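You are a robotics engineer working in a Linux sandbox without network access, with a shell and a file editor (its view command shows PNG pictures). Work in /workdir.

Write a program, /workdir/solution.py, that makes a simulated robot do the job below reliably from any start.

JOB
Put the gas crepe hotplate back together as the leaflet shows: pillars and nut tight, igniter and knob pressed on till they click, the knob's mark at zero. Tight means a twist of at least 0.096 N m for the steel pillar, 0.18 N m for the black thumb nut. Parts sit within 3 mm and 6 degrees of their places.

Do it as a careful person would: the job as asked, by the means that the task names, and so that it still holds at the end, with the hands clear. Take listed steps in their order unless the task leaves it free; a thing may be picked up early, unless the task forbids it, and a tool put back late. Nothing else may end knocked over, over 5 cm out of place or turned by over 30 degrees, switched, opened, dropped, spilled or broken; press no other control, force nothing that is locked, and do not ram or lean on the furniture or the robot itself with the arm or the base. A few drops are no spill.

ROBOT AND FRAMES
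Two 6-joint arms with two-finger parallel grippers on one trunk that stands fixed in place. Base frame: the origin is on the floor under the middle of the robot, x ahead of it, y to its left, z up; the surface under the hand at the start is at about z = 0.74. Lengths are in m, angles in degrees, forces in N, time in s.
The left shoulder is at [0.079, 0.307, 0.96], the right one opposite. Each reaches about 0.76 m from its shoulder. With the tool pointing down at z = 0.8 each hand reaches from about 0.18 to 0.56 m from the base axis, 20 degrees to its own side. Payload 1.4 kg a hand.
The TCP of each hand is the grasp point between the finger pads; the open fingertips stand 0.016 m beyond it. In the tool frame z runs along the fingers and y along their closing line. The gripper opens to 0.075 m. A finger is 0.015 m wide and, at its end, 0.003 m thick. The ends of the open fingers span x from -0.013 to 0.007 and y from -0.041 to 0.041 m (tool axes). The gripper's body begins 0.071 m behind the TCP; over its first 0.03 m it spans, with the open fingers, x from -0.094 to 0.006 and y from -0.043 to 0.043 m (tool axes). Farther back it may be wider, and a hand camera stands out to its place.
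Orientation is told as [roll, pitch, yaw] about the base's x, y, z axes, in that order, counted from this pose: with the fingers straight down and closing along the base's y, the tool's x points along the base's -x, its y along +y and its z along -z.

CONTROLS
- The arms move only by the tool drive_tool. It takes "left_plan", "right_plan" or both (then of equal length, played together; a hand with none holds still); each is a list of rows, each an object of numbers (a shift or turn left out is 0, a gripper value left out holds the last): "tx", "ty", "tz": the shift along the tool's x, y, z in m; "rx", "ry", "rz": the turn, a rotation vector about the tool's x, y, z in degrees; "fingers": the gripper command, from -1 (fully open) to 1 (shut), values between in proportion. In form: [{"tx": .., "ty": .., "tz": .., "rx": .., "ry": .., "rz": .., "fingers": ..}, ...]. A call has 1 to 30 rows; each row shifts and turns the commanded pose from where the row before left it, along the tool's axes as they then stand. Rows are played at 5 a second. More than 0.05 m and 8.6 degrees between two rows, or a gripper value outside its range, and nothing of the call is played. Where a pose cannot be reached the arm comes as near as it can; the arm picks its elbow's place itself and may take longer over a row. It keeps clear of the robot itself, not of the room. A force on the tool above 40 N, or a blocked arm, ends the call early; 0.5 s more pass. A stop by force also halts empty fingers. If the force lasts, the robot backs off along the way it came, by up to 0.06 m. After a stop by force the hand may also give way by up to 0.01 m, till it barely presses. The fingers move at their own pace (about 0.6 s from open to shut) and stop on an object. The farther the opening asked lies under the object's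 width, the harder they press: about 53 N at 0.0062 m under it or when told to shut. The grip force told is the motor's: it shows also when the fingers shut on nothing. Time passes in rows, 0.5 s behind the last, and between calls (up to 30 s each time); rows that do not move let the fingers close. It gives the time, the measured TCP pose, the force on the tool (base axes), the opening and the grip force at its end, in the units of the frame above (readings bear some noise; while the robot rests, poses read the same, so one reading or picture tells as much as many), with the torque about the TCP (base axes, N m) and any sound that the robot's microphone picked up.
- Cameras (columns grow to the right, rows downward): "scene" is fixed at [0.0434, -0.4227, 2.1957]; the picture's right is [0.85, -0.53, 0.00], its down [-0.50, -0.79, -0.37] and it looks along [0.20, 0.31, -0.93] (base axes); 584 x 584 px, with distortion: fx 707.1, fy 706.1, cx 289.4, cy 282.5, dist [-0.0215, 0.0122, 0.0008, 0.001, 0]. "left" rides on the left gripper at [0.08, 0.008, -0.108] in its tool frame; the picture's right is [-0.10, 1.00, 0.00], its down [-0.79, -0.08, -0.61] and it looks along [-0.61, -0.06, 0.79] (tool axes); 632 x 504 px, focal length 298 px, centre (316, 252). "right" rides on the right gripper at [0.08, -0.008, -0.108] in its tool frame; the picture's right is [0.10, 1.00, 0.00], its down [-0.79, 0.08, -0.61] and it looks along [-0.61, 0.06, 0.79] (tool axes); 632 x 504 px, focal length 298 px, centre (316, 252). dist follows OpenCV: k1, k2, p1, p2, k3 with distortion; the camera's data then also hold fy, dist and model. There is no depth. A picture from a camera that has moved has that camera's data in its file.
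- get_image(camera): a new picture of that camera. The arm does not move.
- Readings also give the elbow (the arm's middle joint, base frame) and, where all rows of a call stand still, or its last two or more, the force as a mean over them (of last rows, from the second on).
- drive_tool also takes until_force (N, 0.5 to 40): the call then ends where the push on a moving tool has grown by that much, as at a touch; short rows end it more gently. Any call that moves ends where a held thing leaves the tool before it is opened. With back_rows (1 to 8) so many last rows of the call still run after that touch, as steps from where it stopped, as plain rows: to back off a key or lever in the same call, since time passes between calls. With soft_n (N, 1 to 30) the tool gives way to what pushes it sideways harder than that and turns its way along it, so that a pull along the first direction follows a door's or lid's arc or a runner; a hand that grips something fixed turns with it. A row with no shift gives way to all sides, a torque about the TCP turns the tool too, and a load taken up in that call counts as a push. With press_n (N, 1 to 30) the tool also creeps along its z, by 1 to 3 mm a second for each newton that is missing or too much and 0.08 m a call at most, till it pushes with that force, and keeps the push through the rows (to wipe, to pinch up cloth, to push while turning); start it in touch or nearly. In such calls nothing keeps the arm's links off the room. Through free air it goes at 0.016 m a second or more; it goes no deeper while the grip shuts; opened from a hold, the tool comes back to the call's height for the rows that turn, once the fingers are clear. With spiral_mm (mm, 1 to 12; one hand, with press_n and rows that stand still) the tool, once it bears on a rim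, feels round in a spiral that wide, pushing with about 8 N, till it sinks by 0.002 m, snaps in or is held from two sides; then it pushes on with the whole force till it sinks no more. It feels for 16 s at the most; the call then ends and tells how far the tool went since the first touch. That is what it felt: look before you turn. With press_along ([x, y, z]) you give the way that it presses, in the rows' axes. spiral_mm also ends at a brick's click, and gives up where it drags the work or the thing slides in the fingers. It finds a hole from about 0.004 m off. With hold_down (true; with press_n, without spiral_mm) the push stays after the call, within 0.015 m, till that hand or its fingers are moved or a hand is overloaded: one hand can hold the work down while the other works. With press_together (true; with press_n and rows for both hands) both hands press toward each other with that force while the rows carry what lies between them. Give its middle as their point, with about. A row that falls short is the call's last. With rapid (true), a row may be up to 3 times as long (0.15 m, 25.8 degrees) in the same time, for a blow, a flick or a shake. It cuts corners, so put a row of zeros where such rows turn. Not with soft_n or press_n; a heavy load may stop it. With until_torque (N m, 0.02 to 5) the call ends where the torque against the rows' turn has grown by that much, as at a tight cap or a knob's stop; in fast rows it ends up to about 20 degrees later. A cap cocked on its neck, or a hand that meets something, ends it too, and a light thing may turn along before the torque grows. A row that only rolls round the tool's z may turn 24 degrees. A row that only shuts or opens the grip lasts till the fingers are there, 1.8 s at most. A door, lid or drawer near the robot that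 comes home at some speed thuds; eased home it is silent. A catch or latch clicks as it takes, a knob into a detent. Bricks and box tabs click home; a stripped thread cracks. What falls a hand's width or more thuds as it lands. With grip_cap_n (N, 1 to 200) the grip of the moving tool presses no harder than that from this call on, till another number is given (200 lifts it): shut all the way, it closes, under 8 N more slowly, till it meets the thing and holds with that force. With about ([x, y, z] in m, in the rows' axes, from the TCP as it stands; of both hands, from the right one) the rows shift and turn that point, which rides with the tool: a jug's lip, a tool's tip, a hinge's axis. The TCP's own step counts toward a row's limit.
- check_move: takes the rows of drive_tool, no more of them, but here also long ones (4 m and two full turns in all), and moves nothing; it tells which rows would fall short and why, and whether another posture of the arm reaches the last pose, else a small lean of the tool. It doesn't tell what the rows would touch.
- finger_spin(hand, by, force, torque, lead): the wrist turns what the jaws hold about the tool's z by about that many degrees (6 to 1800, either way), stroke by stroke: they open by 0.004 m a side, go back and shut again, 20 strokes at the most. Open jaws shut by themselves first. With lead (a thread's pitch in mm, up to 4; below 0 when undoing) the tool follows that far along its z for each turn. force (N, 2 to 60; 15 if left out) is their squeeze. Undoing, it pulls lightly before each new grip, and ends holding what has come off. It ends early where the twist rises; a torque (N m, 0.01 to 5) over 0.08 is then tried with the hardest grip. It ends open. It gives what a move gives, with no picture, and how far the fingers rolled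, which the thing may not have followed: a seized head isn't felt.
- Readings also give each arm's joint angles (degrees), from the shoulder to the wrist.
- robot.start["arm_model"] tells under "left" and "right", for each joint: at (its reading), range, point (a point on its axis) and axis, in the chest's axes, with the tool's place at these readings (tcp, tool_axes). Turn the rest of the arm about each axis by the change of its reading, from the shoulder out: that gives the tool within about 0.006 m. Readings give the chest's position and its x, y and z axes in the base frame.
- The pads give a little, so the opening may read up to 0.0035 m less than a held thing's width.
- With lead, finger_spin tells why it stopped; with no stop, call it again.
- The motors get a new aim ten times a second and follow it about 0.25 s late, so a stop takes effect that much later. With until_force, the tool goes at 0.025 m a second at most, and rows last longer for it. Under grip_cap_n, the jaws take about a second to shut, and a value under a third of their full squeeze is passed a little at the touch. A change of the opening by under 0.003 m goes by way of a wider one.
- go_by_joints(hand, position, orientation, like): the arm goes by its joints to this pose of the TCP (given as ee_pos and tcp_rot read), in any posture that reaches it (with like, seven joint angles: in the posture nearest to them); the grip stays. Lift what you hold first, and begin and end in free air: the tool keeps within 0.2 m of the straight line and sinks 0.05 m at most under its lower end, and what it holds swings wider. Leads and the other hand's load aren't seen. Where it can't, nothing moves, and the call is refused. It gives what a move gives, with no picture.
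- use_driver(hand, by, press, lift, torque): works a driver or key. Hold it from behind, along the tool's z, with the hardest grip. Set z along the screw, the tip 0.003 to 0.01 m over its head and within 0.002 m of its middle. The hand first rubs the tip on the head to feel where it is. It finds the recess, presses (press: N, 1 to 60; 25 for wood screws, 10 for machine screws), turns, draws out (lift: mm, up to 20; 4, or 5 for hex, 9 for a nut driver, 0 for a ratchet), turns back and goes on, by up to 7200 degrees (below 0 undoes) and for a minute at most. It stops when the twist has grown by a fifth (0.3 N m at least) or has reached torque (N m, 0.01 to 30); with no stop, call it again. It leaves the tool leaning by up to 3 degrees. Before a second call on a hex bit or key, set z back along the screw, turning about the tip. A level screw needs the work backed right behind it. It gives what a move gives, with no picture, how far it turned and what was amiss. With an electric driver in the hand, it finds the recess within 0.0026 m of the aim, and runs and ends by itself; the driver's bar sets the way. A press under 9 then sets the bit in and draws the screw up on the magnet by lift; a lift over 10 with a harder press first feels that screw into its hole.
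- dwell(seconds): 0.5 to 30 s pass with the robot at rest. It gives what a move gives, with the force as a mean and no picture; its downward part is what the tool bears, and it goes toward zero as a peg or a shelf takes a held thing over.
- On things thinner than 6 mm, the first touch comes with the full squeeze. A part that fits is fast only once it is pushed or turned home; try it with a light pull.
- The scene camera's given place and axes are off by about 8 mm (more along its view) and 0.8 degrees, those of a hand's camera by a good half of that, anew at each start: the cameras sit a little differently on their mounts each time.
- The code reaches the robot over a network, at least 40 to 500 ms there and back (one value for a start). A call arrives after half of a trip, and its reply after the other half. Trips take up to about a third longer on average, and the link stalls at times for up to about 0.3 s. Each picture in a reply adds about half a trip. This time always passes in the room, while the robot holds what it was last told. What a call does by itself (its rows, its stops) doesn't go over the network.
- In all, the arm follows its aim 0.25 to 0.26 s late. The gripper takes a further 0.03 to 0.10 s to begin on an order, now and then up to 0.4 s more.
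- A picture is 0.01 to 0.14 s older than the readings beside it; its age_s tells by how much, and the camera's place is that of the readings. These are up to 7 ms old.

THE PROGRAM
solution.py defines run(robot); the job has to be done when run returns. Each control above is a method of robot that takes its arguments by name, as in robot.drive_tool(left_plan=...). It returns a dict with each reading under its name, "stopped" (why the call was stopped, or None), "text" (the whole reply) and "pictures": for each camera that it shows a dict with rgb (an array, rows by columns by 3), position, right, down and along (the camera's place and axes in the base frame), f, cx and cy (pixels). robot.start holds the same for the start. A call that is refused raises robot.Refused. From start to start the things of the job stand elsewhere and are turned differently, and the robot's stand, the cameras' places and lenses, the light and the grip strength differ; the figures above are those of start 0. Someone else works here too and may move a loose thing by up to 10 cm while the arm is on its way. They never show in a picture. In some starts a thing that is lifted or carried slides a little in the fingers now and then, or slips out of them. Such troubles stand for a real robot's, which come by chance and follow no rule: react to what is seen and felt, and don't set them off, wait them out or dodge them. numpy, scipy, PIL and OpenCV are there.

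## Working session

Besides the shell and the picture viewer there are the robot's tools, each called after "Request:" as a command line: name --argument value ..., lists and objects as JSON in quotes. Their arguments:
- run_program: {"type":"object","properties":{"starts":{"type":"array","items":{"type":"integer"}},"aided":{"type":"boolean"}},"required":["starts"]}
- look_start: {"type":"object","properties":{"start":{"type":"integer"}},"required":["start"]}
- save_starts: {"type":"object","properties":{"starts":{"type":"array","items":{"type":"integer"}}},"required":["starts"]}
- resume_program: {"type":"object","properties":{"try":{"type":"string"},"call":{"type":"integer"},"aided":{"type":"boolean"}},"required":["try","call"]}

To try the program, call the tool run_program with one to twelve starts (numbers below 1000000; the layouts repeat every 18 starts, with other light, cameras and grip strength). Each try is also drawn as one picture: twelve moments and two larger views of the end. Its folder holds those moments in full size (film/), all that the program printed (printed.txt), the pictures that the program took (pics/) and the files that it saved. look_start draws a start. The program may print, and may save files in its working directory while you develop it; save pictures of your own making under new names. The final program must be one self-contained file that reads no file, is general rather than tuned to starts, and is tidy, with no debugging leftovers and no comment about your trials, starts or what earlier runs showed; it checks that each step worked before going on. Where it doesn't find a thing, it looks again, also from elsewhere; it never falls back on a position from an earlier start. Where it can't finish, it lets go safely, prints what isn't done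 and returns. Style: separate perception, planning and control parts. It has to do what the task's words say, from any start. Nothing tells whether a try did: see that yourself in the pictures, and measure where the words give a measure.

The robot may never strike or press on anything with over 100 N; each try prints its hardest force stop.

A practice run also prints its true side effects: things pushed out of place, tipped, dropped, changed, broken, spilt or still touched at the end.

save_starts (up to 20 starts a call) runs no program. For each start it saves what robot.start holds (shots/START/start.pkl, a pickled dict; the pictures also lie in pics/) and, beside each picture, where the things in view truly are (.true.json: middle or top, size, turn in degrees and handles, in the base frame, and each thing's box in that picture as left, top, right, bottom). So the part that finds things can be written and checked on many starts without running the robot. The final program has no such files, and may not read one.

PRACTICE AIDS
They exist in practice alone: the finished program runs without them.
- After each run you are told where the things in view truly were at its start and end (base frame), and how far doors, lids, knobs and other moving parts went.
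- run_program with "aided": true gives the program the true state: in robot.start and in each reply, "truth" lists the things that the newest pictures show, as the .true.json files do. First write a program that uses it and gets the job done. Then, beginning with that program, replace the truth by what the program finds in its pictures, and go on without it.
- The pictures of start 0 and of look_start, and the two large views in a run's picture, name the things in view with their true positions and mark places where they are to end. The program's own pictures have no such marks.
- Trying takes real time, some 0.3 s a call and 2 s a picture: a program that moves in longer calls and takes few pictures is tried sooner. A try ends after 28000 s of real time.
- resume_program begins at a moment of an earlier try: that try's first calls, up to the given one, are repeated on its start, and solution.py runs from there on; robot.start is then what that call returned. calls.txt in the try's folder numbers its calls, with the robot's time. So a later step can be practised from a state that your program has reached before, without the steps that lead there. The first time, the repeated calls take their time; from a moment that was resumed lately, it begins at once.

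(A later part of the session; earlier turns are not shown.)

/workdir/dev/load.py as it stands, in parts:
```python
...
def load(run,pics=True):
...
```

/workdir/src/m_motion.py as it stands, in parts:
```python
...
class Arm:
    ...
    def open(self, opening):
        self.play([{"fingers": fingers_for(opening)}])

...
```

Request:
run_program --starts '[108,110,111,113,114,115,116,117,121,122,123,124]' --aided true

```text
start 108: the program ran to its end; ended at 238 s after 75 calls; force stops 0; side effects: none; picture: runs/019_start108/film.png
truly, at the start (base frame, m): hotplate body middle [0.408, 0.067, 0.787], turned -92.0 degrees; blue drip shield middle [0.512, -0.169, 0.749], turned -88.0 degrees; copper sleeve middle [0.634, -0.005, 0.75], turned 78.0 degrees; star burner middle [0.448, -0.4, 0.751], turned -59.0 degrees; brass flame cap middle [0.327, -0.124, 0.748], turned -176.0 degrees; brass flame cap middle [0.38, -0.264, 0.748], turned -52.0 degrees; brass flame cap middle [0.258, -0.313, 0.748], turned -155.0 degrees; brass flame cap middle [0.378, -0.134, 0.748], turned 66.0 degrees; brass flame cap middle [0.244, -0.243, 0.748], turned -178.0 degrees; brass flame cap middle [0.274, -0.131, 0.748], turned 90.0 degrees; baking plate middle [0.479, 0.351, 0.762], turned -86.0 degrees; steel pillar middle [0.257, 0.546, 0.774], turned -48.0 degrees; steel pillar middle [0.315, 0.428, 0.749], turned 110.0 degrees; steel pillar middle [0.227, 0.395, 0.786], turned 112.0 degrees; white igniter middle [0.242, 0.283, 0.769], turned -87.0 degrees; black thumb nut middle [0.581, -0.318, 0.748], turned -3.0 degrees
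truly, at the end (base frame, m): hotplate body middle [0.408, 0.067, 0.787], turned -92.0 degrees; blue drip shield middle [0.512, -0.169, 0.749], turned -88.0 degrees; copper sleeve middle [0.634, -0.005, 0.75], turned 78.0 degrees; star burner middle [0.448, -0.4, 0.751], turned -59.0 degrees; brass flame cap middle [0.327, -0.124, 0.748], turned -176.0 degrees; brass flame cap middle [0.38, -0.264, 0.748], turned -52.0 degrees; brass flame cap middle [0.258, -0.313, 0.748], turned -155.0 degrees; brass flame cap middle [0.378, -0.134, 0.748], turned 66.0 degrees; brass flame cap middle [0.244, -0.243, 0.748], turned -178.0 degrees; brass flame cap middle [0.274, -0.131, 0.748], turned 90.0 degrees; baking plate middle [0.479, 0.351, 0.762], turned -86.0 degrees; steel pillar middle [0.257, 0.546, 0.774], turned -48.0 degrees; steel pillar middle [0.315, 0.428, 0.749], turned 110.0 degrees; steel pillar middle [0.227, 0.395, 0.786], turned 112.0 degrees; white igniter middle [0.242, 0.283, 0.769], turned -87.0 degrees; black thumb nut middle [0.581, -0.318, 0.748], turned -3.0 degrees
FAIL 237.1 UFuncTypeError(<ufunc 'multiply'>, 'same_kind', dtype('float64'), dtype('bool'), 2)

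start 110: the simulator could not run this start; take another

start 111: the program ran to its end; ended at 259 s after 75 calls; force stops 0; side effects: none; picture: runs/019_start111/film.png
truly, at the start (base frame, m): hotplate body middle [0.525, 0.025, 0.787], turned -90.0 degrees; blue drip shield middle [0.602, -0.2, 0.749], turned 12.0 degrees; copper sleeve middle [0.751, -0.057, 0.75], turned 139.0 degrees; star burner middle [0.407, -0.415, 0.751], turned -24.0 degrees; brass flame cap middle [0.373, -0.128, 0.748], turned -80.0 degrees; brass flame cap middle [0.428, -0.174, 0.748], turned -16.0 degrees; brass flame cap middle [0.331, -0.079, 0.748], turned 110.0 degrees; brass flame cap middle [0.326, 0.013, 0.748], turned -114.0 degrees; brass flame cap middle [0.37, -0.272, 0.748], turned 145.0 degrees; brass flame cap middle [0.533, -0.368, 0.748], turned -129.0 degrees; baking plate middle [0.58, 0.352, 0.762], turned -95.0 degrees; steel pillar middle [0.361, 0.482, 0.774], turned 173.0 degrees; steel pillar middle [0.416, 0.388, 0.774], turned -92.0 degrees; steel pillar middle [0.31, 0.365, 0.774], turned -78.0 degrees; white igniter middle [0.314, 0.269, 0.748], turned -86.0 degrees; black thumb nut middle [0.74, -0.237, 0.748], turned 23.0 degrees
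truly, at the end (base frame, m): hotplate body middle [0.525, 0.025, 0.787], turned -90.0 degrees; blue drip shield middle [0.602, -0.2, 0.749], turned 12.0 degrees; copper sleeve middle [0.751, -0.057, 0.75], turned 139.0 degrees; star burner middle [0.407, -0.415, 0.751], turned -24.0 degrees; brass flame cap middle [0.373, -0.128, 0.748], turned -80.0 degrees; brass flame cap middle [0.428, -0.174, 0.748], turned -16.0 degrees; brass flame cap middle [0.331, -0.079, 0.748], turned 110.0 degrees; brass flame cap middle [0.326, 0.013, 0.748], turned -114.0 degrees; brass flame cap middle [0.37, -0.272, 0.748], turned 145.0 degrees; brass flame cap middle [0.533, -0.368, 0.748], turned -129.0 degrees; baking plate middle [0.58, 0.352, 0.762], turned -95.0 degrees; steel pillar middle [0.361, 0.482, 0.774], turned 173.0 degrees; steel pillar middle [0.416, 0.388, 0.774], turned -92.0 degrees; steel pillar middle [0.31, 0.365, 0.774], turned -78.0 degrees; white igniter middle [0.314, 0.269, 0.748], turned -86.0 degrees; black thumb nut middle [0.74, -0.237, 0.748], turned 23.0 degrees
FAIL 257.7 UFuncTypeError(<ufunc 'multiply'>, 'same_kind', dtype('float64'), dtype('bool'), 2)

start 113: the program ran to its end; ended at 3513 s after 1275 calls; force stops 1, the hardest at 40 N; side effects: none; picture: runs/019_start113/film.png
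truly, at the start (base frame, m): hotplate body middle [0.385, 0.135, 0.787], turned -91.0 degrees; blue drip shield middle [0.472, -0.145, 0.749], turned -91.0 degrees; copper sleeve middle [0.258, -0.132, 0.75], turned -68.0 degrees; star burner middle [0.3, -0.245, 0.751], turned -78.0 degrees; brass flame cap middle [0.317, -0.052, 0.748], turned -103.0 degrees; brass flame cap middle [0.231, -0.07, 0.748], turned 90.0 degrees; brass flame cap middle [0.587, -0.026, 0.748], turned 171.0 degrees; brass flame cap middle [0.189, -0.244, 0.748], turned -23.0 degrees; brass flame cap middle [0.627, -0.28, 0.748], turned -103.0 degrees; baking plate middle [0.415, 0.465, 0.762], turned -92.0 degrees; steel pillar middle [0.181, 0.476, 0.774], turned 82.0 degrees; steel pillar middle [0.264, 0.452, 0.774], turned -4.0 degrees; white igniter middle [0.19, 0.339, 0.769], turned -179.0 degrees; black thumb nut middle [0.451, -0.293, 0.748], turned -99.0 degrees; gas knob middle [0.266, 0.299, 0.751], turned 176.0 degrees; peg board middle [0.222, 0.46, 0.75], turned -90.0 degrees
truly, at the end (base frame, m): hotplate body middle [0.385, 0.136, 0.787], turned -91.0 degrees; blue drip shield middle [0.405, 0.136, 0.789], turned 56.0 degrees; copper sleeve middle [0.406, 0.136, 0.794], turned -97.0 degrees; star burner middle [0.405, 0.136, 0.814], turned -87.0 degrees; brass flame cap middle [0.183, -0.138, 0.748], turned 95.0 degrees; brass flame cap middle [0.189, -0.244, 0.748], turned -23.0 degrees; brass flame cap middle [0.627, -0.28, 0.748], turned -103.0 degrees; baking plate middle [0.407, 0.136, 0.863], turned -90.0 degrees; steel pillar middle [0.356, 0.052, 0.814], turned 149.0 degrees; steel pillar middle [0.502, 0.134, 0.814], turned 24.0 degrees; white igniter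 middle [0.308, 0.137, 0.81], turned 180.0 degrees; gas knob middle [0.255, 0.138, 0.791], turned -90.0 degrees; peg board middle [0.222, 0.46, 0.75], turned -90.0 degrees
done 3512.6 ['brass flame cap', 'brass flame cap', 'brass flame cap', 'brass flame cap']

start 114: the program ran to its end; ended at 2695 s after 897 calls; force stops 0; side effects: none; picture: runs/019_start114/film.png
truly, at the start (base frame, m): hotplate body middle [0.443, 0.188, 0.787], turned -92.0 degrees; blue drip shield middle [0.482, -0.044, 0.749], turned -84.0 degrees; copper sleeve middle [0.597, -0.215, 0.75], turned -170.0 degrees; star burner middle [0.286, -0.23, 0.751], turned 35.0 degrees; brass flame cap middle [0.218, 0.135, 0.748], turned 1.0 degrees; brass flame cap middle [0.228, 0.027, 0.748], turned -139.0 degrees; brass flame cap middle [0.309, -0.072, 0.748], turned 134.0 degrees; brass flame cap middle [0.639, 0.028, 0.748], turned -88.0 degrees; brass flame cap middle [0.433, -0.276, 0.748], turned 95.0 degrees; brass flame cap middle [0.427, -0.22, 0.748], turned -71.0 degrees; baking plate middle [0.474, 0.492, 0.762], turned -82.0 degrees; steel pillar middle [0.225, 0.583, 0.774], turned 99.0 degrees; steel pillar middle [0.286, 0.555, 0.786], turned -172.0 degrees; steel pillar middle [0.211, 0.502, 0.774], turned -167.0 degrees; white igniter middle [0.291, 0.468, 0.781], turned -13.0 degrees; black thumb nut middle [0.693, -0.038, 0.748], turned 38.0 degrees
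truly, at the end (base frame, m): hotplate body middle [0.443, 0.188, 0.787], turned -92.0 degrees; blue drip shield middle [0.463, 0.188, 0.789], turned 55.0 degrees; star burner middle [0.463, 0.187, 0.814], turned 147.0 degrees; brass flame cap middle [0.218, 0.135, 0.748], turned 1.0 degrees; brass flame cap middle [0.228, 0.027, 0.748], turned -139.0 degrees; brass flame cap middle [0.309, -0.072, 0.748], turned 134.0 degrees; brass flame cap middle [0.433, -0.276, 0.748], turned 95.0 degrees; brass flame cap middle [0.427, -0.22, 0.748], turned -71.0 degrees; baking plate middle [0.463, 0.186, 0.863], turned -94.0 degrees; steel pillar middle [0.418, 0.273, 0.814], turned -174.0 degrees; white igniter middle [0.366, 0.192, 0.81], turned -16.0 degrees; gas knob middle [0.313, 0.194, 0.791], turned -95.0 degrees; peg board middle [0.286, 0.503, 0.75], turned -85.0 degrees; caramel pot middle [0.29, -0.665, 0.749], turned -90.0 degrees; rolled jam pancake middle [0.39, -0.65, 0.752], turned -95.0 degrees; rolled ham galette middle [0.49, -0.65, 0.752], turned -82.0 degrees
done 2695.2 ['brass flame cap', 'brass flame cap', 'brass flame cap', 'brass flame cap', 'brass flame cap']

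start 115: the program ran to its end; ended at 285 s after 83 calls; force stops 0; side effects: none; picture: runs/019_start115/film.png
truly, at the start (base frame, m): hotplate body middle [0.425, 0.075, 0.787], turned -90.0 degrees; blue drip shield middle [0.419, -0.191, 0.749], turned -89.0 degrees; copper sleeve middle [0.449, -0.358, 0.75], turned -39.0 degrees; star burner middle [0.317, -0.372, 0.751], turned 15.0 degrees; brass flame cap middle [0.271, -0.093, 0.748], turned -56.0 degrees; brass flame cap middle [0.225, 0.043, 0.748], turned -20.0 degrees; brass flame cap middle [0.305, -0.216, 0.748], turned 144.0 degrees; brass flame cap middle [0.643, -0.268, 0.748], turned 160.0 degrees; brass flame cap middle [0.556, -0.103, 0.748], turned -58.0 degrees; brass flame cap middle [0.616, 0.1, 0.748], turned -173.0 degrees; baking plate middle [0.478, 0.351, 0.762], turned -83.0 degrees; steel pillar middle [0.401, 0.528, 0.774], turned 43.0 degrees; steel pillar middle [0.292, 0.488, 0.774], turned -78.0 degrees; steel pillar middle [0.264, 0.346, 0.786], turned 102.0 degrees; white igniter middle [0.226, 0.294, 0.748], turned 102.0 degrees; black thumb nut middle [0.678, -0.14, 0.748], turned -60.0 degrees
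truly, at the end (base frame, m): hotplate body middle [0.425, 0.075, 0.787], turned -90.0 degrees; blue drip shield middle [0.419, -0.191, 0.749], turned -89.0 degrees; copper sleeve middle [0.449, -0.358, 0.75], turned -39.0 degrees; star burner middle [0.317, -0.372, 0.751], turned 15.0 degrees; brass flame cap middle [0.271, -0.093, 0.748], turned -56.0 degrees; brass flame cap middle [0.225, 0.043, 0.748], turned -20.0 degrees; brass flame cap middle [0.305, -0.216, 0.748], turned 144.0 degrees; brass flame cap middle [0.643, -0.268, 0.748], turned 160.0 degrees; brass flame cap middle [0.616, 0.1, 0.748], turned -173.0 degrees; baking plate middle [0.478, 0.351, 0.762], turned -83.0 degrees; steel pillar middle [0.401, 0.528, 0.774], turned 43.0 degrees; steel pillar middle [0.292, 0.488, 0.774], turned -78.0 degrees; steel pillar middle [0.264, 0.346, 0.786], turned 102.0 degrees; white igniter middle [0.226, 0.294, 0.748], turned 102.0 degrees; black thumb nut middle [0.678, -0.14, 0.748], turned -60.0 degrees; gas knob middle [0.227, 0.173, 0.751], turned -143.0 degrees
FAIL 284.1 UFuncTypeError(<ufunc 'multiply'>, 'same_kind', dtype('float64'), dtype('bool'), 2)

start 116: the simulator could not run this start; take another

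start 117: the program did not end by itself; ended at 100 s after 66 calls; force stops 0; side effects: none; picture: runs/019_start117/film.png
truly, at the start (base frame, m): hotplate body middle [0.475, -0.025, 0.787], turned -90.0 degrees; blue drip shield middle [0.642, -0.287, 0.749], turned 4.0 degrees; copper sleeve middle [0.563, -0.424, 0.75], turned 151.0 degrees; star burner middle [0.402, -0.435, 0.751], turned -173.0 degrees; brass flame cap middle [0.287, -0.208, 0.748], turned -138.0 degrees; brass flame cap middle [0.467, -0.289, 0.748], turned 159.0 degrees; brass flame cap middle [0.365, -0.272, 0.748], turned -22.0 degrees; brass flame cap middle [0.519, -0.234, 0.748], turned -150.0 degrees; brass flame cap middle [0.268, -0.069, 0.748], turned -59.0 degrees; brass flame cap middle [0.437, -0.215, 0.748], turned -78.0 degrees; baking plate middle [0.538, 0.24, 0.762], turned -87.0 degrees; steel pillar middle [0.371, 0.366, 0.774], turned 105.0 degrees; steel pillar middle [0.413, 0.278, 0.757], turned -87.0 degrees; steel pillar middle [0.337, 0.244, 0.786], turned 26.0 degrees; white igniter middle [0.279, 0.264, 0.769], turned -6.0 degrees; black thumb nut middle [0.648, -0.542, 0.748], turned -19.0 degrees
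truly, at the end (base frame, m): hotplate body middle [0.475, -0.025, 0.787], turned -90.0 degrees; blue drip shield middle [0.642, -0.287, 0.749], turned 4.0 degrees; copper sleeve middle [0.563, -0.424, 0.75], turned 151.0 degrees; star burner middle [0.402, -0.435, 0.751], turned -173.0 degrees; brass flame cap middle [0.287, -0.208, 0.748], turned -138.0 degrees; brass flame cap middle [0.365, -0.272, 0.748], turned -22.0 degrees; brass flame cap middle [0.519, -0.234, 0.748], turned -150.0 degrees; brass flame cap middle [0.268, -0.069, 0.748], turned -59.0 degrees; baking plate middle [0.538, 0.24, 0.762], turned -87.0 degrees; steel pillar middle [0.371, 0.366, 0.774], turned 105.0 degrees; steel pillar middle [0.413, 0.278, 0.757], turned -87.0 degrees; steel pillar middle [0.337, 0.244, 0.786], turned 26.0 degrees; white igniter middle [0.279, 0.264, 0.769], turned -6.0 degrees; black thumb nut middle [0.648, -0.542, 0.748], turned -19.0 degrees; gas knob middle [0.299, 0.078, 0.751], turned -71.0 degrees; peg board middle [0.348, 0.253, 0.75], turned -93.0 degrees

start 121: the program ran to its end; ended at 2828 s after 954 calls; force stops 29, the hardest at 40 N; side effects: none; picture: runs/019_start121/film.png
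truly, at the start (base frame, m): hotplate body middle [0.532, -0.088, 0.787], turned -89.0 degrees; blue drip shield middle [0.61, -0.331, 0.749], turned -86.0 degrees; copper sleeve middle [0.466, -0.254, 0.75], turned 33.0 degrees; star burner middle [0.68, -0.549, 0.751], turned -112.0 degrees; brass flame cap middle [0.327, -0.043, 0.748], turned 86.0 degrees; brass flame cap middle [0.341, -0.309, 0.748], turned -78.0 degrees; brass flame cap middle [0.419, -0.321, 0.748], turned -76.0 degrees; brass flame cap middle [0.417, -0.498, 0.748], turned 127.0 degrees; brass flame cap middle [0.494, -0.351, 0.748], turned -91.0 degrees; brass flame cap middle [0.311, -0.116, 0.748], turned -147.0 degrees; baking plate middle [0.581, 0.198, 0.762], turned -95.0 degrees; steel pillar middle [0.429, 0.381, 0.774], turned -40.0 degrees; steel pillar middle [0.356, 0.247, 0.786], turned -94.0 degrees; steel pillar middle [0.4, 0.205, 0.774], turned -165.0 degrees; white igniter middle [0.41, 0.127, 0.769], turned 167.0 degrees; black thumb nut middle [0.78, -0.16, 0.748], turned -25.0 degrees
truly, at the end (base frame, m): hotplate body middle [0.531, -0.088, 0.787], turned -88.0 degrees; blue drip shield middle [0.552, -0.087, 0.789], turned -53.0 degrees; star burner middle [0.551, -0.087, 0.814], turned -28.0 degrees; brass flame cap middle [0.553, -0.147, 0.822], turned 45.0 degrees; brass flame cap middle [0.501, -0.119, 0.82], turned -172.0 degrees; brass flame cap middle [0.419, -0.593, 0.748], turned -146.0 degrees; baking plate middle [0.553, -0.088, 0.864], turned -86.0 degrees; steel pillar middle [0.505, -0.173, 0.814], turned -41.0 degrees; steel pillar middle [0.501, -0.005, 0.814], turned -14.0 degrees; white igniter middle [0.454, -0.09, 0.81], turned 147.0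 degrees; gas knob middle [0.362, 0.102, 0.751], turned -95.0 degrees; peg board middle [0.365, 0.254, 0.75], turned -95.0 degrees
done 2828.1 ['steel pillar', 'copper sleeve', 'black thumb nut', 'brass flame cap', 'brass flame cap', 'baking plate', 'gas knob']

start 122: the program ran to its end; ended at 216 s after 75 calls; force stops 0; side effects: none; picture: runs/019_start122/film.png
truly, at the start (base frame, m): hotplate body middle [0.471, 0.081, 0.787], turned -92.0 degrees; blue drip shield middle [0.729, -0.153, 0.749], turned -2.0 degrees; copper sleeve middle [0.624, -0.315, 0.75], turned 87.0 degrees; star burner middle [0.428, -0.391, 0.751], turned -100.0 degrees; brass flame cap middle [0.309, -0.143, 0.748], turned 49.0 degrees; brass flame cap middle [0.543, -0.098, 0.748], turned -96.0 degrees; brass flame cap middle [0.382, -0.146, 0.748], turned -17.0 degrees; brass flame cap middle [0.694, 0.017, 0.748], turned 16.0 degrees; brass flame cap middle [0.459, -0.074, 0.748], turned 61.0 degrees; brass flame cap middle [0.354, -0.229, 0.748], turned -23.0 degrees; baking plate middle [0.536, 0.351, 0.762], turned -88.0 degrees; steel pillar middle [0.361, 0.564, 0.774], turned 6.0 degrees; steel pillar middle [0.265, 0.54, 0.774], turned -2.0 degrees; steel pillar middle [0.286, 0.392, 0.749], turned -87.0 degrees; white igniter middle [0.363, 0.347, 0.781], turned 174.0 degrees; black thumb nut middle [0.518, -0.205, 0.748], turned 53.0 degrees
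truly, at the end (base frame, m): hotplate body middle [0.471, 0.081, 0.787], turned -92.0 degrees; blue drip shield middle [0.729, -0.153, 0.749], turned -2.0 degrees; copper sleeve middle [0.624, -0.315, 0.75], turned 87.0 degrees; star burner middle [0.428, -0.391, 0.751], turned -100.0 degrees; brass flame cap middle [0.309, -0.143, 0.748], turned 49.0 degrees; brass flame cap middle [0.382, -0.146, 0.748], turned -17.0 degrees; brass flame cap middle [0.694, 0.017, 0.748], turned 16.0 degrees; brass flame cap middle [0.354, -0.229, 0.748], turned -23.0 degrees; baking plate middle [0.536, 0.351, 0.762], turned -88.0 degrees; steel pillar middle [0.361, 0.564, 0.774], turned 6.0 degrees; steel pillar middle [0.265, 0.54, 0.774], turned -2.0 degrees; steel pillar middle [0.286, 0.392, 0.749], turned -87.0 degrees; white igniter middle [0.363, 0.347, 0.781], turned 174.0 degrees; black thumb nut middle [0.518, -0.205, 0.748], turned 53.0 degrees; gas knob middle [0.306, 0.236, 0.751], turned -91.0 degrees; peg board middle [0.349, 0.401, 0.75], turned -95.0 degrees
FAIL 215.0 UFuncTypeError(<ufunc 'multiply'>, 'same_kind', dtype('float64'), dtype('bool'), 2)

start 123: the simulator could not run this start; take another

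start 124: the simulator could not run this start; take another
```

```bash
cd /workdir; tail -12 runs/019_start108/trace.txt | cut -c1-200; cat runs/019_start117/printed.txt | tail -5 | cut -c1-300; tail -3 runs/019_start117/calls.txt | cut -c1-200; cat runs/019_start117/trace.txt | cut -c1-200 | tail -5; for s in 113 114 121; do echo; echo == $s; grep -E "^[0-9]+ [0-9]+s (==|!!|survey|chart|strokes)" runs/019_start$s/trace.txt | cut -c1-130; done
```

```text
    ~~~^^^^^^^^^^^^^^^^^^^^^^^^^^^^^^^^^^^^^^^^^^^^^^^^^^^^^^^^^^^^^^^^^^^^^^^^^^^^^^^^^^^^^^^^^^^^^^^^^^^^^^^^^^^^^^^^^^^^^^^^^^^^^^^^^^^^^^^^^^
  File "solution.py", line 2510, in dbg
    print(DBG.robot.n,'%.0fs'%DBG.robot.t,*[np.round(x,2).tolist() if isinstance(x,list) else x for x in a],tag,file=DBG.f,flush=True)
                                            ~~~~~~~~^^^^^
    return _wrapfunc(a, 'round', decimals=decimals, out=out)
    return _wrapit(obj, method, *args, **kwds)
    result = getattr(arr, method)(*args, **kwds)
numpy._core._exceptions._UFuncOutputCastingError: Cannot cast ufunc 'multiply' output from dtype('float64') to dtype('bool') with casting rule 'same_kind'
 
64 98.1 s get_image
65 100.2 s drive_tool
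66 100.3 s get_image

== 113
66 166s chart 18 ['brass flame cap'] 
70 204s chart 18 ['brass flame cap'] 
74 236s chart 18 ['brass flame cap'] 
74 236s survey 18 table 741.3 [400.1 132.  741.3] -1.3 lea 0.43 pla 0.46 shi 0.55 bur 0.60 boa 0.41 sle 0.65 nut 0.57 kno 0.46 pil
74 236s == steel pillar left True  cost 0.0 lean 0/0 [259.7 451.  741.3]  
96 319s strokes left 442.5 242.5 0.0 
149 494s == steel pillar left True  cost 0.0 lean 0/0 [178.4 474.6 741.3]  
167 550s strokes left 450.0 250.0 0.0 
214 712s == steel pillar left True  cost 0.0 lean 0/0 [160.1 551.2 741.3]  
240 794s strokes left 422.5 222.5 0.0 
458 1298s !! a steel pillar does not get tight 
461 1305s strokes left 422.5 222.5 0.0 
608 1604s == white igniter left True  cost 1.1 lean 10/10 [185.7 337.4 741.3]  
630 1666s == blue drip shield left True  cost 1.1 lean 8/8 [ 465.9 -148.4  741.3]  
658 1750s == copper sleeve left True  cost 0.3 lean 0/0 [ 252.5 -134.3  741.3]  
685 1830s == star burner right True  cost 1.0 lean 20/20 [ 293.7 -247.6  741.3]  
720 1937s == black thumb nut right True  cost 1.1 lean 20/20 [ 445.1 -296.9  741.3]  
746 2012s strokes left 437.5 237.5 0.0 
828 2307s == brass flame cap left True  cost 0.0 lean 0/0 [312.2 -54.9 741.3]  
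852 2378s == brass flame cap right True  cost 1.5 lean 30/30 [581.5 -30.5 741.3]  
874 2446s == brass flame cap left True  cost 0.0 lean 0/0 [225.5 -72.7 741.3]  
885 2479s !! a brass flame cap is not where it was 
895 2508s == brass flame cap left True  cost 0.1 lean 0/0 [168.5 286.7 741.3]  
898 2517s !! a brass flame cap is not where it was 
998 2755s !! a brass flame cap is not to be found 
1003 2779s == brass flame cap left True  cost 0.0 lean 0/0 [ 176.6 -139.7  741.3]  
1007 2789s !! a brass flame cap is not where it was 
1007 2789s !! GIVE UP 
1010 2800s == brass flame cap left True  cost 0.0 lean 0/0 [ 176.6 -139.7  741.3]  
1013 2814s !! a brass flame cap is not where it was 
1023 2841s == brass flame cap left True  cost 0.0 lean 0/0 [ 175.6 -140.3  741.3]  
1034 2868s !! a brass flame cap is not where it was 
1044 2895s == brass flame cap left True  cost 0.0 lean 0/0 [ 175.2 -140.7  741.3]  
1048 2907s !! a brass flame cap is not where it was 
1058 2930s == brass flame cap left True  cost 0.0 lean 0/0 [ 174.9 -139.8  741.3]  
1069 2958s !! a brass flame cap is not where it was 
1069 2958s !! GIVE UP 
1073 2974s == brass flame cap left True  cost 0.0 lean 0/0 [ 175.9 -137.7  741.2]  
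1082 2993s !! a brass flame cap is not where it was 
1093 3021s == brass flame cap left True  cost 0.0 lean 0/0 [ 174.8 -139.8  741.3]  
1104 3048s !! a brass flame cap is not where it was 
1115 3078s == brass flame cap left True  cost 0.0 lean 0/0 [ 174.6 -139.6  741.3]  
1126 3104s !! a brass flame cap is not where it was 
1137 3133s == brass flame cap left True  cost 0.0 lean 0/0 [ 174.4 -139.3  741.3]  
1148 3161s !! a brass flame cap is not where it was 
1148 3161s !! GIVE UP 
1152 3178s == brass flame cap left True  cost 0.0 lean 0/0 [ 176.2 -137.   741.2]  
1154 3184s !! a brass flame cap is not where it was 
1159 3201s !! the right arm stopped: stopped in row 2 (right hand): the force on the tool passed its limit at 40 N (the readings a
1162 3207s == brass flame cap right True  cost 0.2 lean 10/10 [ 182.7 -246.5  741.3]  
1164 3211s !! a brass flame cap is not where it was 
1219 3339s == brass flame cap left True  cost 0.0 lean 0/0 [170.8 287.6 741.3]  
1222 3349s !! a brass flame cap is not where it was 
1222 3349s !! GIVE UP 
1225 3358s == baking plate left True  cost 0.9 lean 18/18 [412.4 461.4 741.3]  
1248 3424s == gas knob left True  cost 0.4 lean 0/0 [260.1 296.6 741.3]  

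== 114
66 191s chart 18 [] 
66 191s survey 18 table 739.9 [462.3 182.8 739.9] -3.1 lea 0.54 pla 0.53 shi 0.52 bur 0.54 boa 0.46 sle 0.60 nut 0.76 kno 0.41 ign
66 191s == steel pillar left True  cost 0.0 lean 0/0 [211.2 501.3 739.9]  
88 288s strokes left 452.5 252.5 9.999999999999975 
137 457s == steel pillar left True  cost 0.0 lean 0/0 [285.7 553.9 751.9]  
156 516s strokes left 460.0 260.0 0.0 
203 680s == steel pillar left True  cost 0.0 lean 0/0 [224.  581.4 739.9]  
222 739s strokes left 437.5 237.5 0.0 
270 907s == white igniter left True  cost 1.1 lean 10/10 [291.4 466.6 751.9]  
291 966s == blue drip shield left True  cost 1.1 lean 8/8 [480.6 -48.8 739.9]  
319 1048s == copper sleeve right True  cost 2.6 lean 37/37 [ 596.4 -220.9  739.9]  
349 1139s == star burner left True  cost 1.5 lean 30/30 [ 283.9 -235.2  739.9]  
380 1232s == black thumb nut right True  cost 4.2 lean 50/50 [690.3 -43.8 739.9]  
421 1367s strokes left 450.0 250.0 0.0 
494 1642s == brass flame cap left True  cost 3.2 lean 44/44 [636.6  22.6 739.9]  
519 1716s == brass flame cap left True  cost 0.1 lean 0/0 [216.2 133.2 739.9]  
528 1738s !! a brass flame cap is not where it was 
537 1759s == brass flame cap left True  cost 0.1 lean 0/0 [216.5 133.4 739.9]  
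546 1783s !! a brass flame cap is not where it was 
555 1805s == brass flame cap left True  cost 0.1 lean 0/0 [216.3 132.7 739.9]  
564 1829s !! a brass flame cap is not where it was 
573 1852s == brass flame cap left True  cost 0.1 lean 0/0 [216.5 132.8 739.9]  
582 1876s !! a brass flame cap is not where it was 
582 1876s !! GIVE UP 
585 1884s == brass flame cap left True  cost 0.0 lean 0/0 [217.5 132.5 740. ]  
594 1903s !! a brass flame cap is not where it was 
603 1925s == brass flame cap left True  cost 0.0 lean 0/0 [216.4 133.4 739.9]  
612 1948s !! a brass flame cap is not where it was 
621 1970s == brass flame cap left True  cost 0.0 lean 0/0 [216.4 132.7 739.9]  
630 1994s !! a brass flame cap is not where it was 
639 2017s == brass flame cap left True  cost 0.0 lean 0/0 [216.3 133.  739.9]  
648 2041s !! a brass flame cap is not where it was 
648 2041s !! GIVE UP 
651 2050s == brass flame cap left True  cost 0.0 lean 0/0 [217.9 132.5 740. ]  
660 2068s !! a brass flame cap is not where it was 
669 2091s == brass flame cap left True  cost 0.0 lean 0/0 [216.5 132.9 739.9]  
678 2114s !! a brass flame cap is not where it was 
687 2136s == brass flame cap left True  cost 0.0 lean 0/0 [216.4 132.9 739.9]  
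696 2160s !! a brass flame cap is not where it was 
705 2182s == brass flame cap left True  cost 0.0 lean 0/0 [216.4 133.  739.9]  
714 2205s !! a brass flame cap is not where it was 
714 2205s !! GIVE UP 
717 2214s == brass flame cap left True  cost 0.0 lean 0/0 [217.9 132.4 740. ]  
726 2233s !! a brass flame cap is not where it was 
735 2255s == brass flame cap left True  cost 0.0 lean 0/0 [216.6 133.3 739.9]  
744 2279s !! a brass flame cap is not where it was 
753 2301s == brass flame cap left True  cost 0.0 lean 0/0 [216.4 132.7 739.9]  
762 2325s !! a brass flame cap is not where it was 
771 2347s == brass flame cap left True  cost 0.0 lean 0/0 [216.5 132.9 739.9]  
780 2371s !! a brass flame cap is not where it was 
780 2371s !! GIVE UP 
783 2379s == brass flame cap left True  cost 0.0 lean 0/0 [217.9 132.6 740. ]  
792 2398s !! a brass flame cap is not where it was 
801 2420s == brass flame cap left True  cost 0.0 lean 0/0 [216.2 133.1 739.9]  
810 2443s !! a brass flame cap is not where it was 
819 2466s == brass flame cap left True  cost 0.0 lean 0/0 [216.4 133.  739.9]  
828 2489s !! a brass flame cap is not where it was 
837 2511s == brass flame cap left True  cost 0.0 lean 0/0 [216.5 133.2 739.9]  
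846 2534s !! a brass flame cap is not where it was 
846 2534s !! GIVE UP 
849 2543s == baking plate left True  cost 0.9 lean 18/18 [475.2 487.  739.9]  
875 2621s == gas knob left True  cost 1.2 lean 10/10 [282.  349.1 739.9]  

== 121
70 207s chart 18 ['copper sleeve', 'gas knob', 'black thumb nut', 'steel pillar', 'brass flame cap', 'brass flame cap', 'brass fla
107 316s chart 17 ['brass flame cap'] 
158 462s chart 18 ['brass flame cap'] 
158 462s survey 18 table 742.8 [545.  -91.7 742.8] 1.0 lea 0.60 pla 0.63 shi 0.34 bur 0.50 boa 0.61 sle 0.55 kno 0.63 nut 0.52 pil
158 462s == steel pillar right True  cost 2.2 lean 37/37 [395.3 201.5 742.8]  
181 554s strokes right 425.0 330.0 44.0 
183 559s !! a steel pillar is not where it was 
184 563s !! the right arm stopped: stopped in row 1 (right hand): the force on the tool passed its limit at 40 N (the readings are
187 569s !! the right arm stopped: stopped in row 5 (right hand): the force on the tool passed its limit at 40 N (the readings are
190 574s !! the right arm stopped: stopped in row 6 (right hand): the force on the tool passed its limit at 40 N (the readings are
190 574s !! GIVE UP 
193 580s !! recover Setback('the right arm stopped: stopped in row 6 (right hand): the force on the tool passed its limit at 40 N 
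193 580s == steel pillar left True  cost 0.3 lean 10/10 [351.6 243.6 754.8]  
214 642s strokes right 475.0 310.0 19.999999999999993 
286 872s == steel pillar left False  cost 2.5 lean 0/0 [425.2 378.7 742.8] [380.   20.  742.8] 
305 934s == steel pillar right True  cost 0.0 lean 0/0 [380.   20.  742.8]  
326 995s strokes right 477.5 277.5 0.0 
377 1171s == white igniter right True  cost 1.6 lean 20/20 [404.6 124.3 742.8]  
406 1259s == blue drip shield right True  cost 1.1 lean 8/8 [ 602.6 -340.4  742.8]  
463 1439s == copper sleeve right True  cost 0.5 lean 0/0 [ 455.1 -259.7  742.8]  
474 1476s !! the right arm stopped: stopped in row 3 (right hand): the force on the tool passed its limit at 40 N (the readings ar
485 1508s == copper sleeve right True  cost 0.5 lean 0/0 [ 480.  -460.   742.8]  
496 1542s !! the right arm stopped: stopped in row 25 (right hand): the force on the tool passed its limit at 40 N (the readings a
497 1544s !! the right arm stopped: stopped in row 2 (right hand): the force on the tool passed its limit at 40 N (the readings ar
498 1546s !! the right arm stopped: stopped in row 5 (right hand): the force on the tool passed its limit at 40 N (the readings ar
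498 1546s !! GIVE UP 
499 1548s !! recover Setback('the right arm stopped: stopped in row 2 (right hand): the force on the tool passed its limit at 40 N
499 1548s == star burner right True  cost 4.1 lean 50/50 [ 668.7 -560.3  742.8]  
500 1551s !! the right arm stopped: stopped in row 5 (right hand): the force on the tool passed its limit at 40 N (the readings ar
503 1556s !! the right arm stopped: stopped in row 5 (right hand): the force on the tool passed its limit at 40 N (the readings ar
506 1563s == star burner right True  cost 4.1 lean 50/50 [ 668.7 -560.3  742.8]  
558 1721s == black thumb nut right False drag cost 11.5 lean 63/63 [ 773.6 -165.7  742.8] [ 728.9 -197.7  742.8] 
570 1763s == black thumb nut right True  cost 4.3 lean 50/50 [ 722.4 -203.   742.6]  
572 1769s !! a black thumb nut is not where it was 
581 1788s == black thumb nut right True  cost 6.1 lean 54/54 [ 755.3 -176.2  742.8]  
614 1894s strokes right 455.0 310.0 19.999999999999993 
616 1899s !! a black thumb nut is not where it was 
617 1903s !! the right arm stopped: stopped in row 2 (right hand): the force on the tool passed its limit at 40 N (the readings ar
620 1909s !! the right arm stopped: stopped in row 7 (right hand): the force on the tool passed its limit at 40 N (the readings ar
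620 1909s !! GIVE UP 
623 1915s !! recover Setback('the right arm stopped: stopped in row 5 (right hand): the force on the tool passed its limit at 40 N
623 1915s == brass flame cap right True  cost 1.5 lean 30/30 [314.8 -45.6 742.8]  
637 1958s !! the right arm stopped: stopped in row 3 (right hand): the force on the tool passed its limit at 40 N (the readings ar
640 1964s !! the right arm stopped: stopped in row 4 (right hand): the force on the tool passed its limit at 40 N (the readings ar
642 1968s !! the right arm stopped: stopped in row 1 (right hand): the force on the tool passed its limit at 40 N (the readings ar
645 1974s == brass flame cap right True  cost 1.6 lean 33/30 [589.1 -64.2 825.8]  
646 1976s !! the right arm stopped: stopped in row 3 (right hand): the force on the tool passed its limit at 40 N (the readings ar
646 1976s !! GIVE UP 
649 1982s !! recover Setback('the right arm stopped: stopped in row 8 (right hand): the force on the tool passed its limit at 40 N
649 1982s == brass flame cap right True  cost 1.6 lean 33/30 [589.1 -64.2 825.8]  
650 1985s !! the right arm stopped: stopped in row 5 (right hand): the force on the tool passed its limit at 40 N (the readings ar
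653 1993s == brass flame cap right True  cost 1.6 lean 33/30 [589.1 -64.2 825.8]  
655 1998s !! a brass flame cap is not where it was 
762 2275s !! a brass flame cap is not to be found 
765 2286s == brass flame cap right True  cost 1.3 lean 20/20 [ 299.3 -118.2  742.8]  
777 2327s !! the right arm stopped: stopped in row 9 (right hand): the force on the tool passed its limit at 40 N (the readings ar
777 2327s !! GIVE UP 
788 2359s == brass flame cap right True  cost 0.9 lean 20/20 [ 484.  -357.7  742.8]  
812 2426s == brass flame cap right True  cost 0.0 lean 0/0 [ 405.6 -326.6  742.8]  
835 2491s == brass flame cap right True  cost 0.0 lean 0/0 [ 328.9 -315.5  742.8]  
858 2557s == brass flame cap right True  cost 0.0 lean 0/0 [ 404.  -506.1  742.8]  
882 2627s == baking plate left True  cost 1.5 lean 27/27 [575.7 193.7 742.8]  
905 2698s !! the baking plate sits askew 
908 2707s == baking plate right True  cost 0.9 lean 19/18 [547.6 -91.1 846.3]  
933 2778s !! the baking plate sits askew 
934 2784s !! the right arm stopped: stopped in row 12 (right hand): the force on the tool passed its limit at 40 N (the readings a
937 2789s !! the right arm stopped: stopped in row 3 (right hand): the force on the tool passed its limit at 40 N (the readings ar
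937 2789s !! GIVE UP 
940 2795s !! recover Setback('the right arm stopped: stopped in row 6 (right hand): the force on the tool passed its limit at 40 N
940 2795s == gas knob right True  cost 0.9 lean 10/10 [356.4  99.8 742.8]  
941 2798s !! the right arm stopped: stopped in row 7 (right hand): the force on the tool passed its limit at 40 N (the readings ar
944 2804s !! the right arm stopped: stopped in row 7 (right hand): the force on the tool passed its limit at 40 N (the readings ar
947 2810s !! the right arm stopped: stopped in row 8 (right hand): the force on the tool passed its limit at 40 N (the readings ar
950 2816s !! the right arm stopped: stopped in row 8 (right hand): the force on the tool passed its limit at 40 N (the readings ar
950 2816s !! GIVE UP 
953 2823s !! recover Setback('the right arm stopped: stopped in row 11 (right hand): the force on the tool passed its limit at 40 
```

```bash
cd /workdir/dev; cat load.py; free -m; nproc; cat > w1.py <<'EOF'
import sys,pickle,numpy as np,time
for s in sys.argv[1:]:
    L=[]
    with open(f'/workdir/runs/{s}/log.pkl','rb') as f:
        while True:
            try: e=pickle.load(f)
            except Exception: break
            if e[1]!='note': L.append((e[0],e[1],sum(len(v) for k,v in e[2].items() if k.endswith('plan')),e[3].get('time_s',np.nan),e[4],len(e[3].get('pictures',{}))))
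    print(s,'start',time.strftime('%H:%M:%S',time.gmtime(L[0][4])),'wall %.0f'%(L[-1][4]-L[0][4]),'sim',L[-1][3],'calls',len(L),'rows',sum(l[2] for l in L),'pics',sum(l[5] for l in L))
    for lo,hi in ((1,66),(80,200),(200,400),(400,700),(700,2000)):
        A=[(b[1]=='get_image',b[1]=='drive_tool',b[2],b[4]-a[4],b[3]-a[3]) for a,b in zip(L,L[1:]) if lo<=b[0]<hi]
        if len(A)<10: continue
        A=np.array(A,float); A=A[np.isfinite(A).all(1)]
        print('  ',lo,hi,'wall/pic,call,row',np.linalg.lstsq(A[:,:3],A[:,3],rcond=None)[0].round(2),'sim',np.linalg.lstsq(A[:,:3],A[:,4],rcond=None)[0].round(2),'tot wall %.0f sim %.0f'%(A[:,3].sum(),A[:,4].sum()),A[:,:3].sum(0))
EOF
python3 w1.py 019_start108 019_start111 019_start113 019_start114 019_start115 019_start117 019_start121 019_start122
```

```text
import pickle,cv2,glob,numpy as np
def load(run,pics=True):
    p=sorted(glob.glob(f'/workdir/runs/{run}/log.pkl') or glob.glob(f'/workdir/runs/{run}*/log.pkl'))[0]; out=[]
    with open(p,'rb') as f:
        while True:
            try: n,name,kw,r,t=pickle.load(f)
            except Exception: break
            if pics:
                for c in r['pictures'].values(): c['rgb']=cv2.imdecode(c['rgb'],1)
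            out.append((n,name,kw,r,t))
    return out
               total        used        free      shared  buff/cache   available
Mem:            3987         369        3605          13         254        3617
Swap:              0           0           0
2
019_start108 start 00:38:43 wall 1065 sim nan calls 76 rows 433 pics 39
   1 66 wall/pic,call,row [0.   2.03 0.14] sim [0.   1.19 0.17] tot wall 11 sim 10 [ 0.  3. 37.]
019_start111 start 00:39:39 wall 1094 sim nan calls 76 rows 452 pics 39
   1 66 wall/pic,call,row [   0.   -221.55   25.37] sim [0.   1.19 0.17] tot wall 325 sim 10 [ 0.  3. 39.]
019_start113 start 00:39:36 wall 7194 sim 3512.6 calls 1276 rows 9368 pics 238
   1 66 wall/pic,call,row [0.   0.81 0.22] sim [0.   0.79 0.2 ] tot wall 10 sim 9 [ 0.  3. 33.]
   80 200 wall/pic,call,row [0.   2.66 0.32] sim [0.   1.6  0.21] tot wall 532 sim 335 [  0.  93. 893.]
   200 400 wall/pic,call,row [0.   3.46 0.24] sim [0.   1.72 0.14] tot wall 883 sim 460 [   0.  184. 1019.]
   400 700 wall/pic,call,row [0.   3.18 0.12] sim [0.   1.94 0.06] tot wall 959 sim 566 [   0.  252. 1310.]
   700 2000 wall/pic,call,row [0.   3.97 0.24] sim [0.   1.76 0.14] tot wall 1848 sim 919 [   0.  272. 3167.]
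019_start114 start 00:39:47 wall 5288 sim 2695.2 calls 898 rows 6957 pics 197
   1 66 wall/pic,call,row [   0.   -146.91   19.69] sim [0.   0.83 0.2 ] tot wall 327 sim 10 [ 0.  3. 39.]
   80 200 wall/pic,call,row [0.   2.75 0.3 ] sim [0.   1.55 0.22] tot wall 542 sim 353 [  0.  98. 913.]
   200 400 wall/pic,call,row [0.   3.31 0.34] sim [0.   1.56 0.2 ] tot wall 756 sim 403 [   0.  120. 1069.]
   400 700 wall/pic,call,row [0.   2.8  0.31] sim [0.   1.47 0.19] tot wall 1054 sim 601 [   0.  188. 1723.]
   700 2000 wall/pic,call,row [0.   2.62 0.18] sim [0.   1.69 0.14] tot wall 398 sim 273 [  0.  96. 812.]
019_start115 start 00:38:43 wall 1207 sim nan calls 84 rows 445 pics 43
   1 66 wall/pic,call,row [0.   0.88 0.22] sim [0.   0.82 0.2 ] tot wall 9 sim 9 [ 0.  3. 30.]
019_start117 start 00:37:59 wall 178 sim nan calls 67 rows 337 pics 35
   1 66 wall/pic,call,row [0.   0.18 0.3 ] sim [0.   0.76 0.19] tot wall 9 sim 8 [ 0.  3. 28.]
019_start121 start 00:39:41 wall 5711 sim 2828.1 calls 955 rows 6602 pics 248
   1 66 wall/pic,call,row [0.   1.31 0.18] sim [0.   1.05 0.17] tot wall 9 sim 8 [ 0.  3. 29.]
   80 200 wall/pic,call,row [0.   1.99 0.21] sim [0.   1.35 0.2 ] tot wall 105 sim 86 [  0.  28. 238.]
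   200 400 wall/pic,call,row [0.   2.97 0.41] sim [0.   1.44 0.23] tot wall 976 sim 513 [   0.  152. 1264.]
   400 700 wall/pic,call,row [0.   3.62 0.2 ] sim [0.   1.82 0.14] tot wall 955 sim 545 [   0.  172. 1628.]
   700 2000 wall/pic,call,row [0.   3.98 0.27] sim [0.   1.49 0.19] tot wall 685 sim 338 [  0. 109. 934.]
019_start122 start 00:38:44 wall 1036 sim nan calls 76 rows 441 pics 39
   1 66 wall/pic,call,row [0.   2.07 0.11] sim [0.   1.17 0.17] tot wall 11 sim 10 [ 0.  3. 40.]
```

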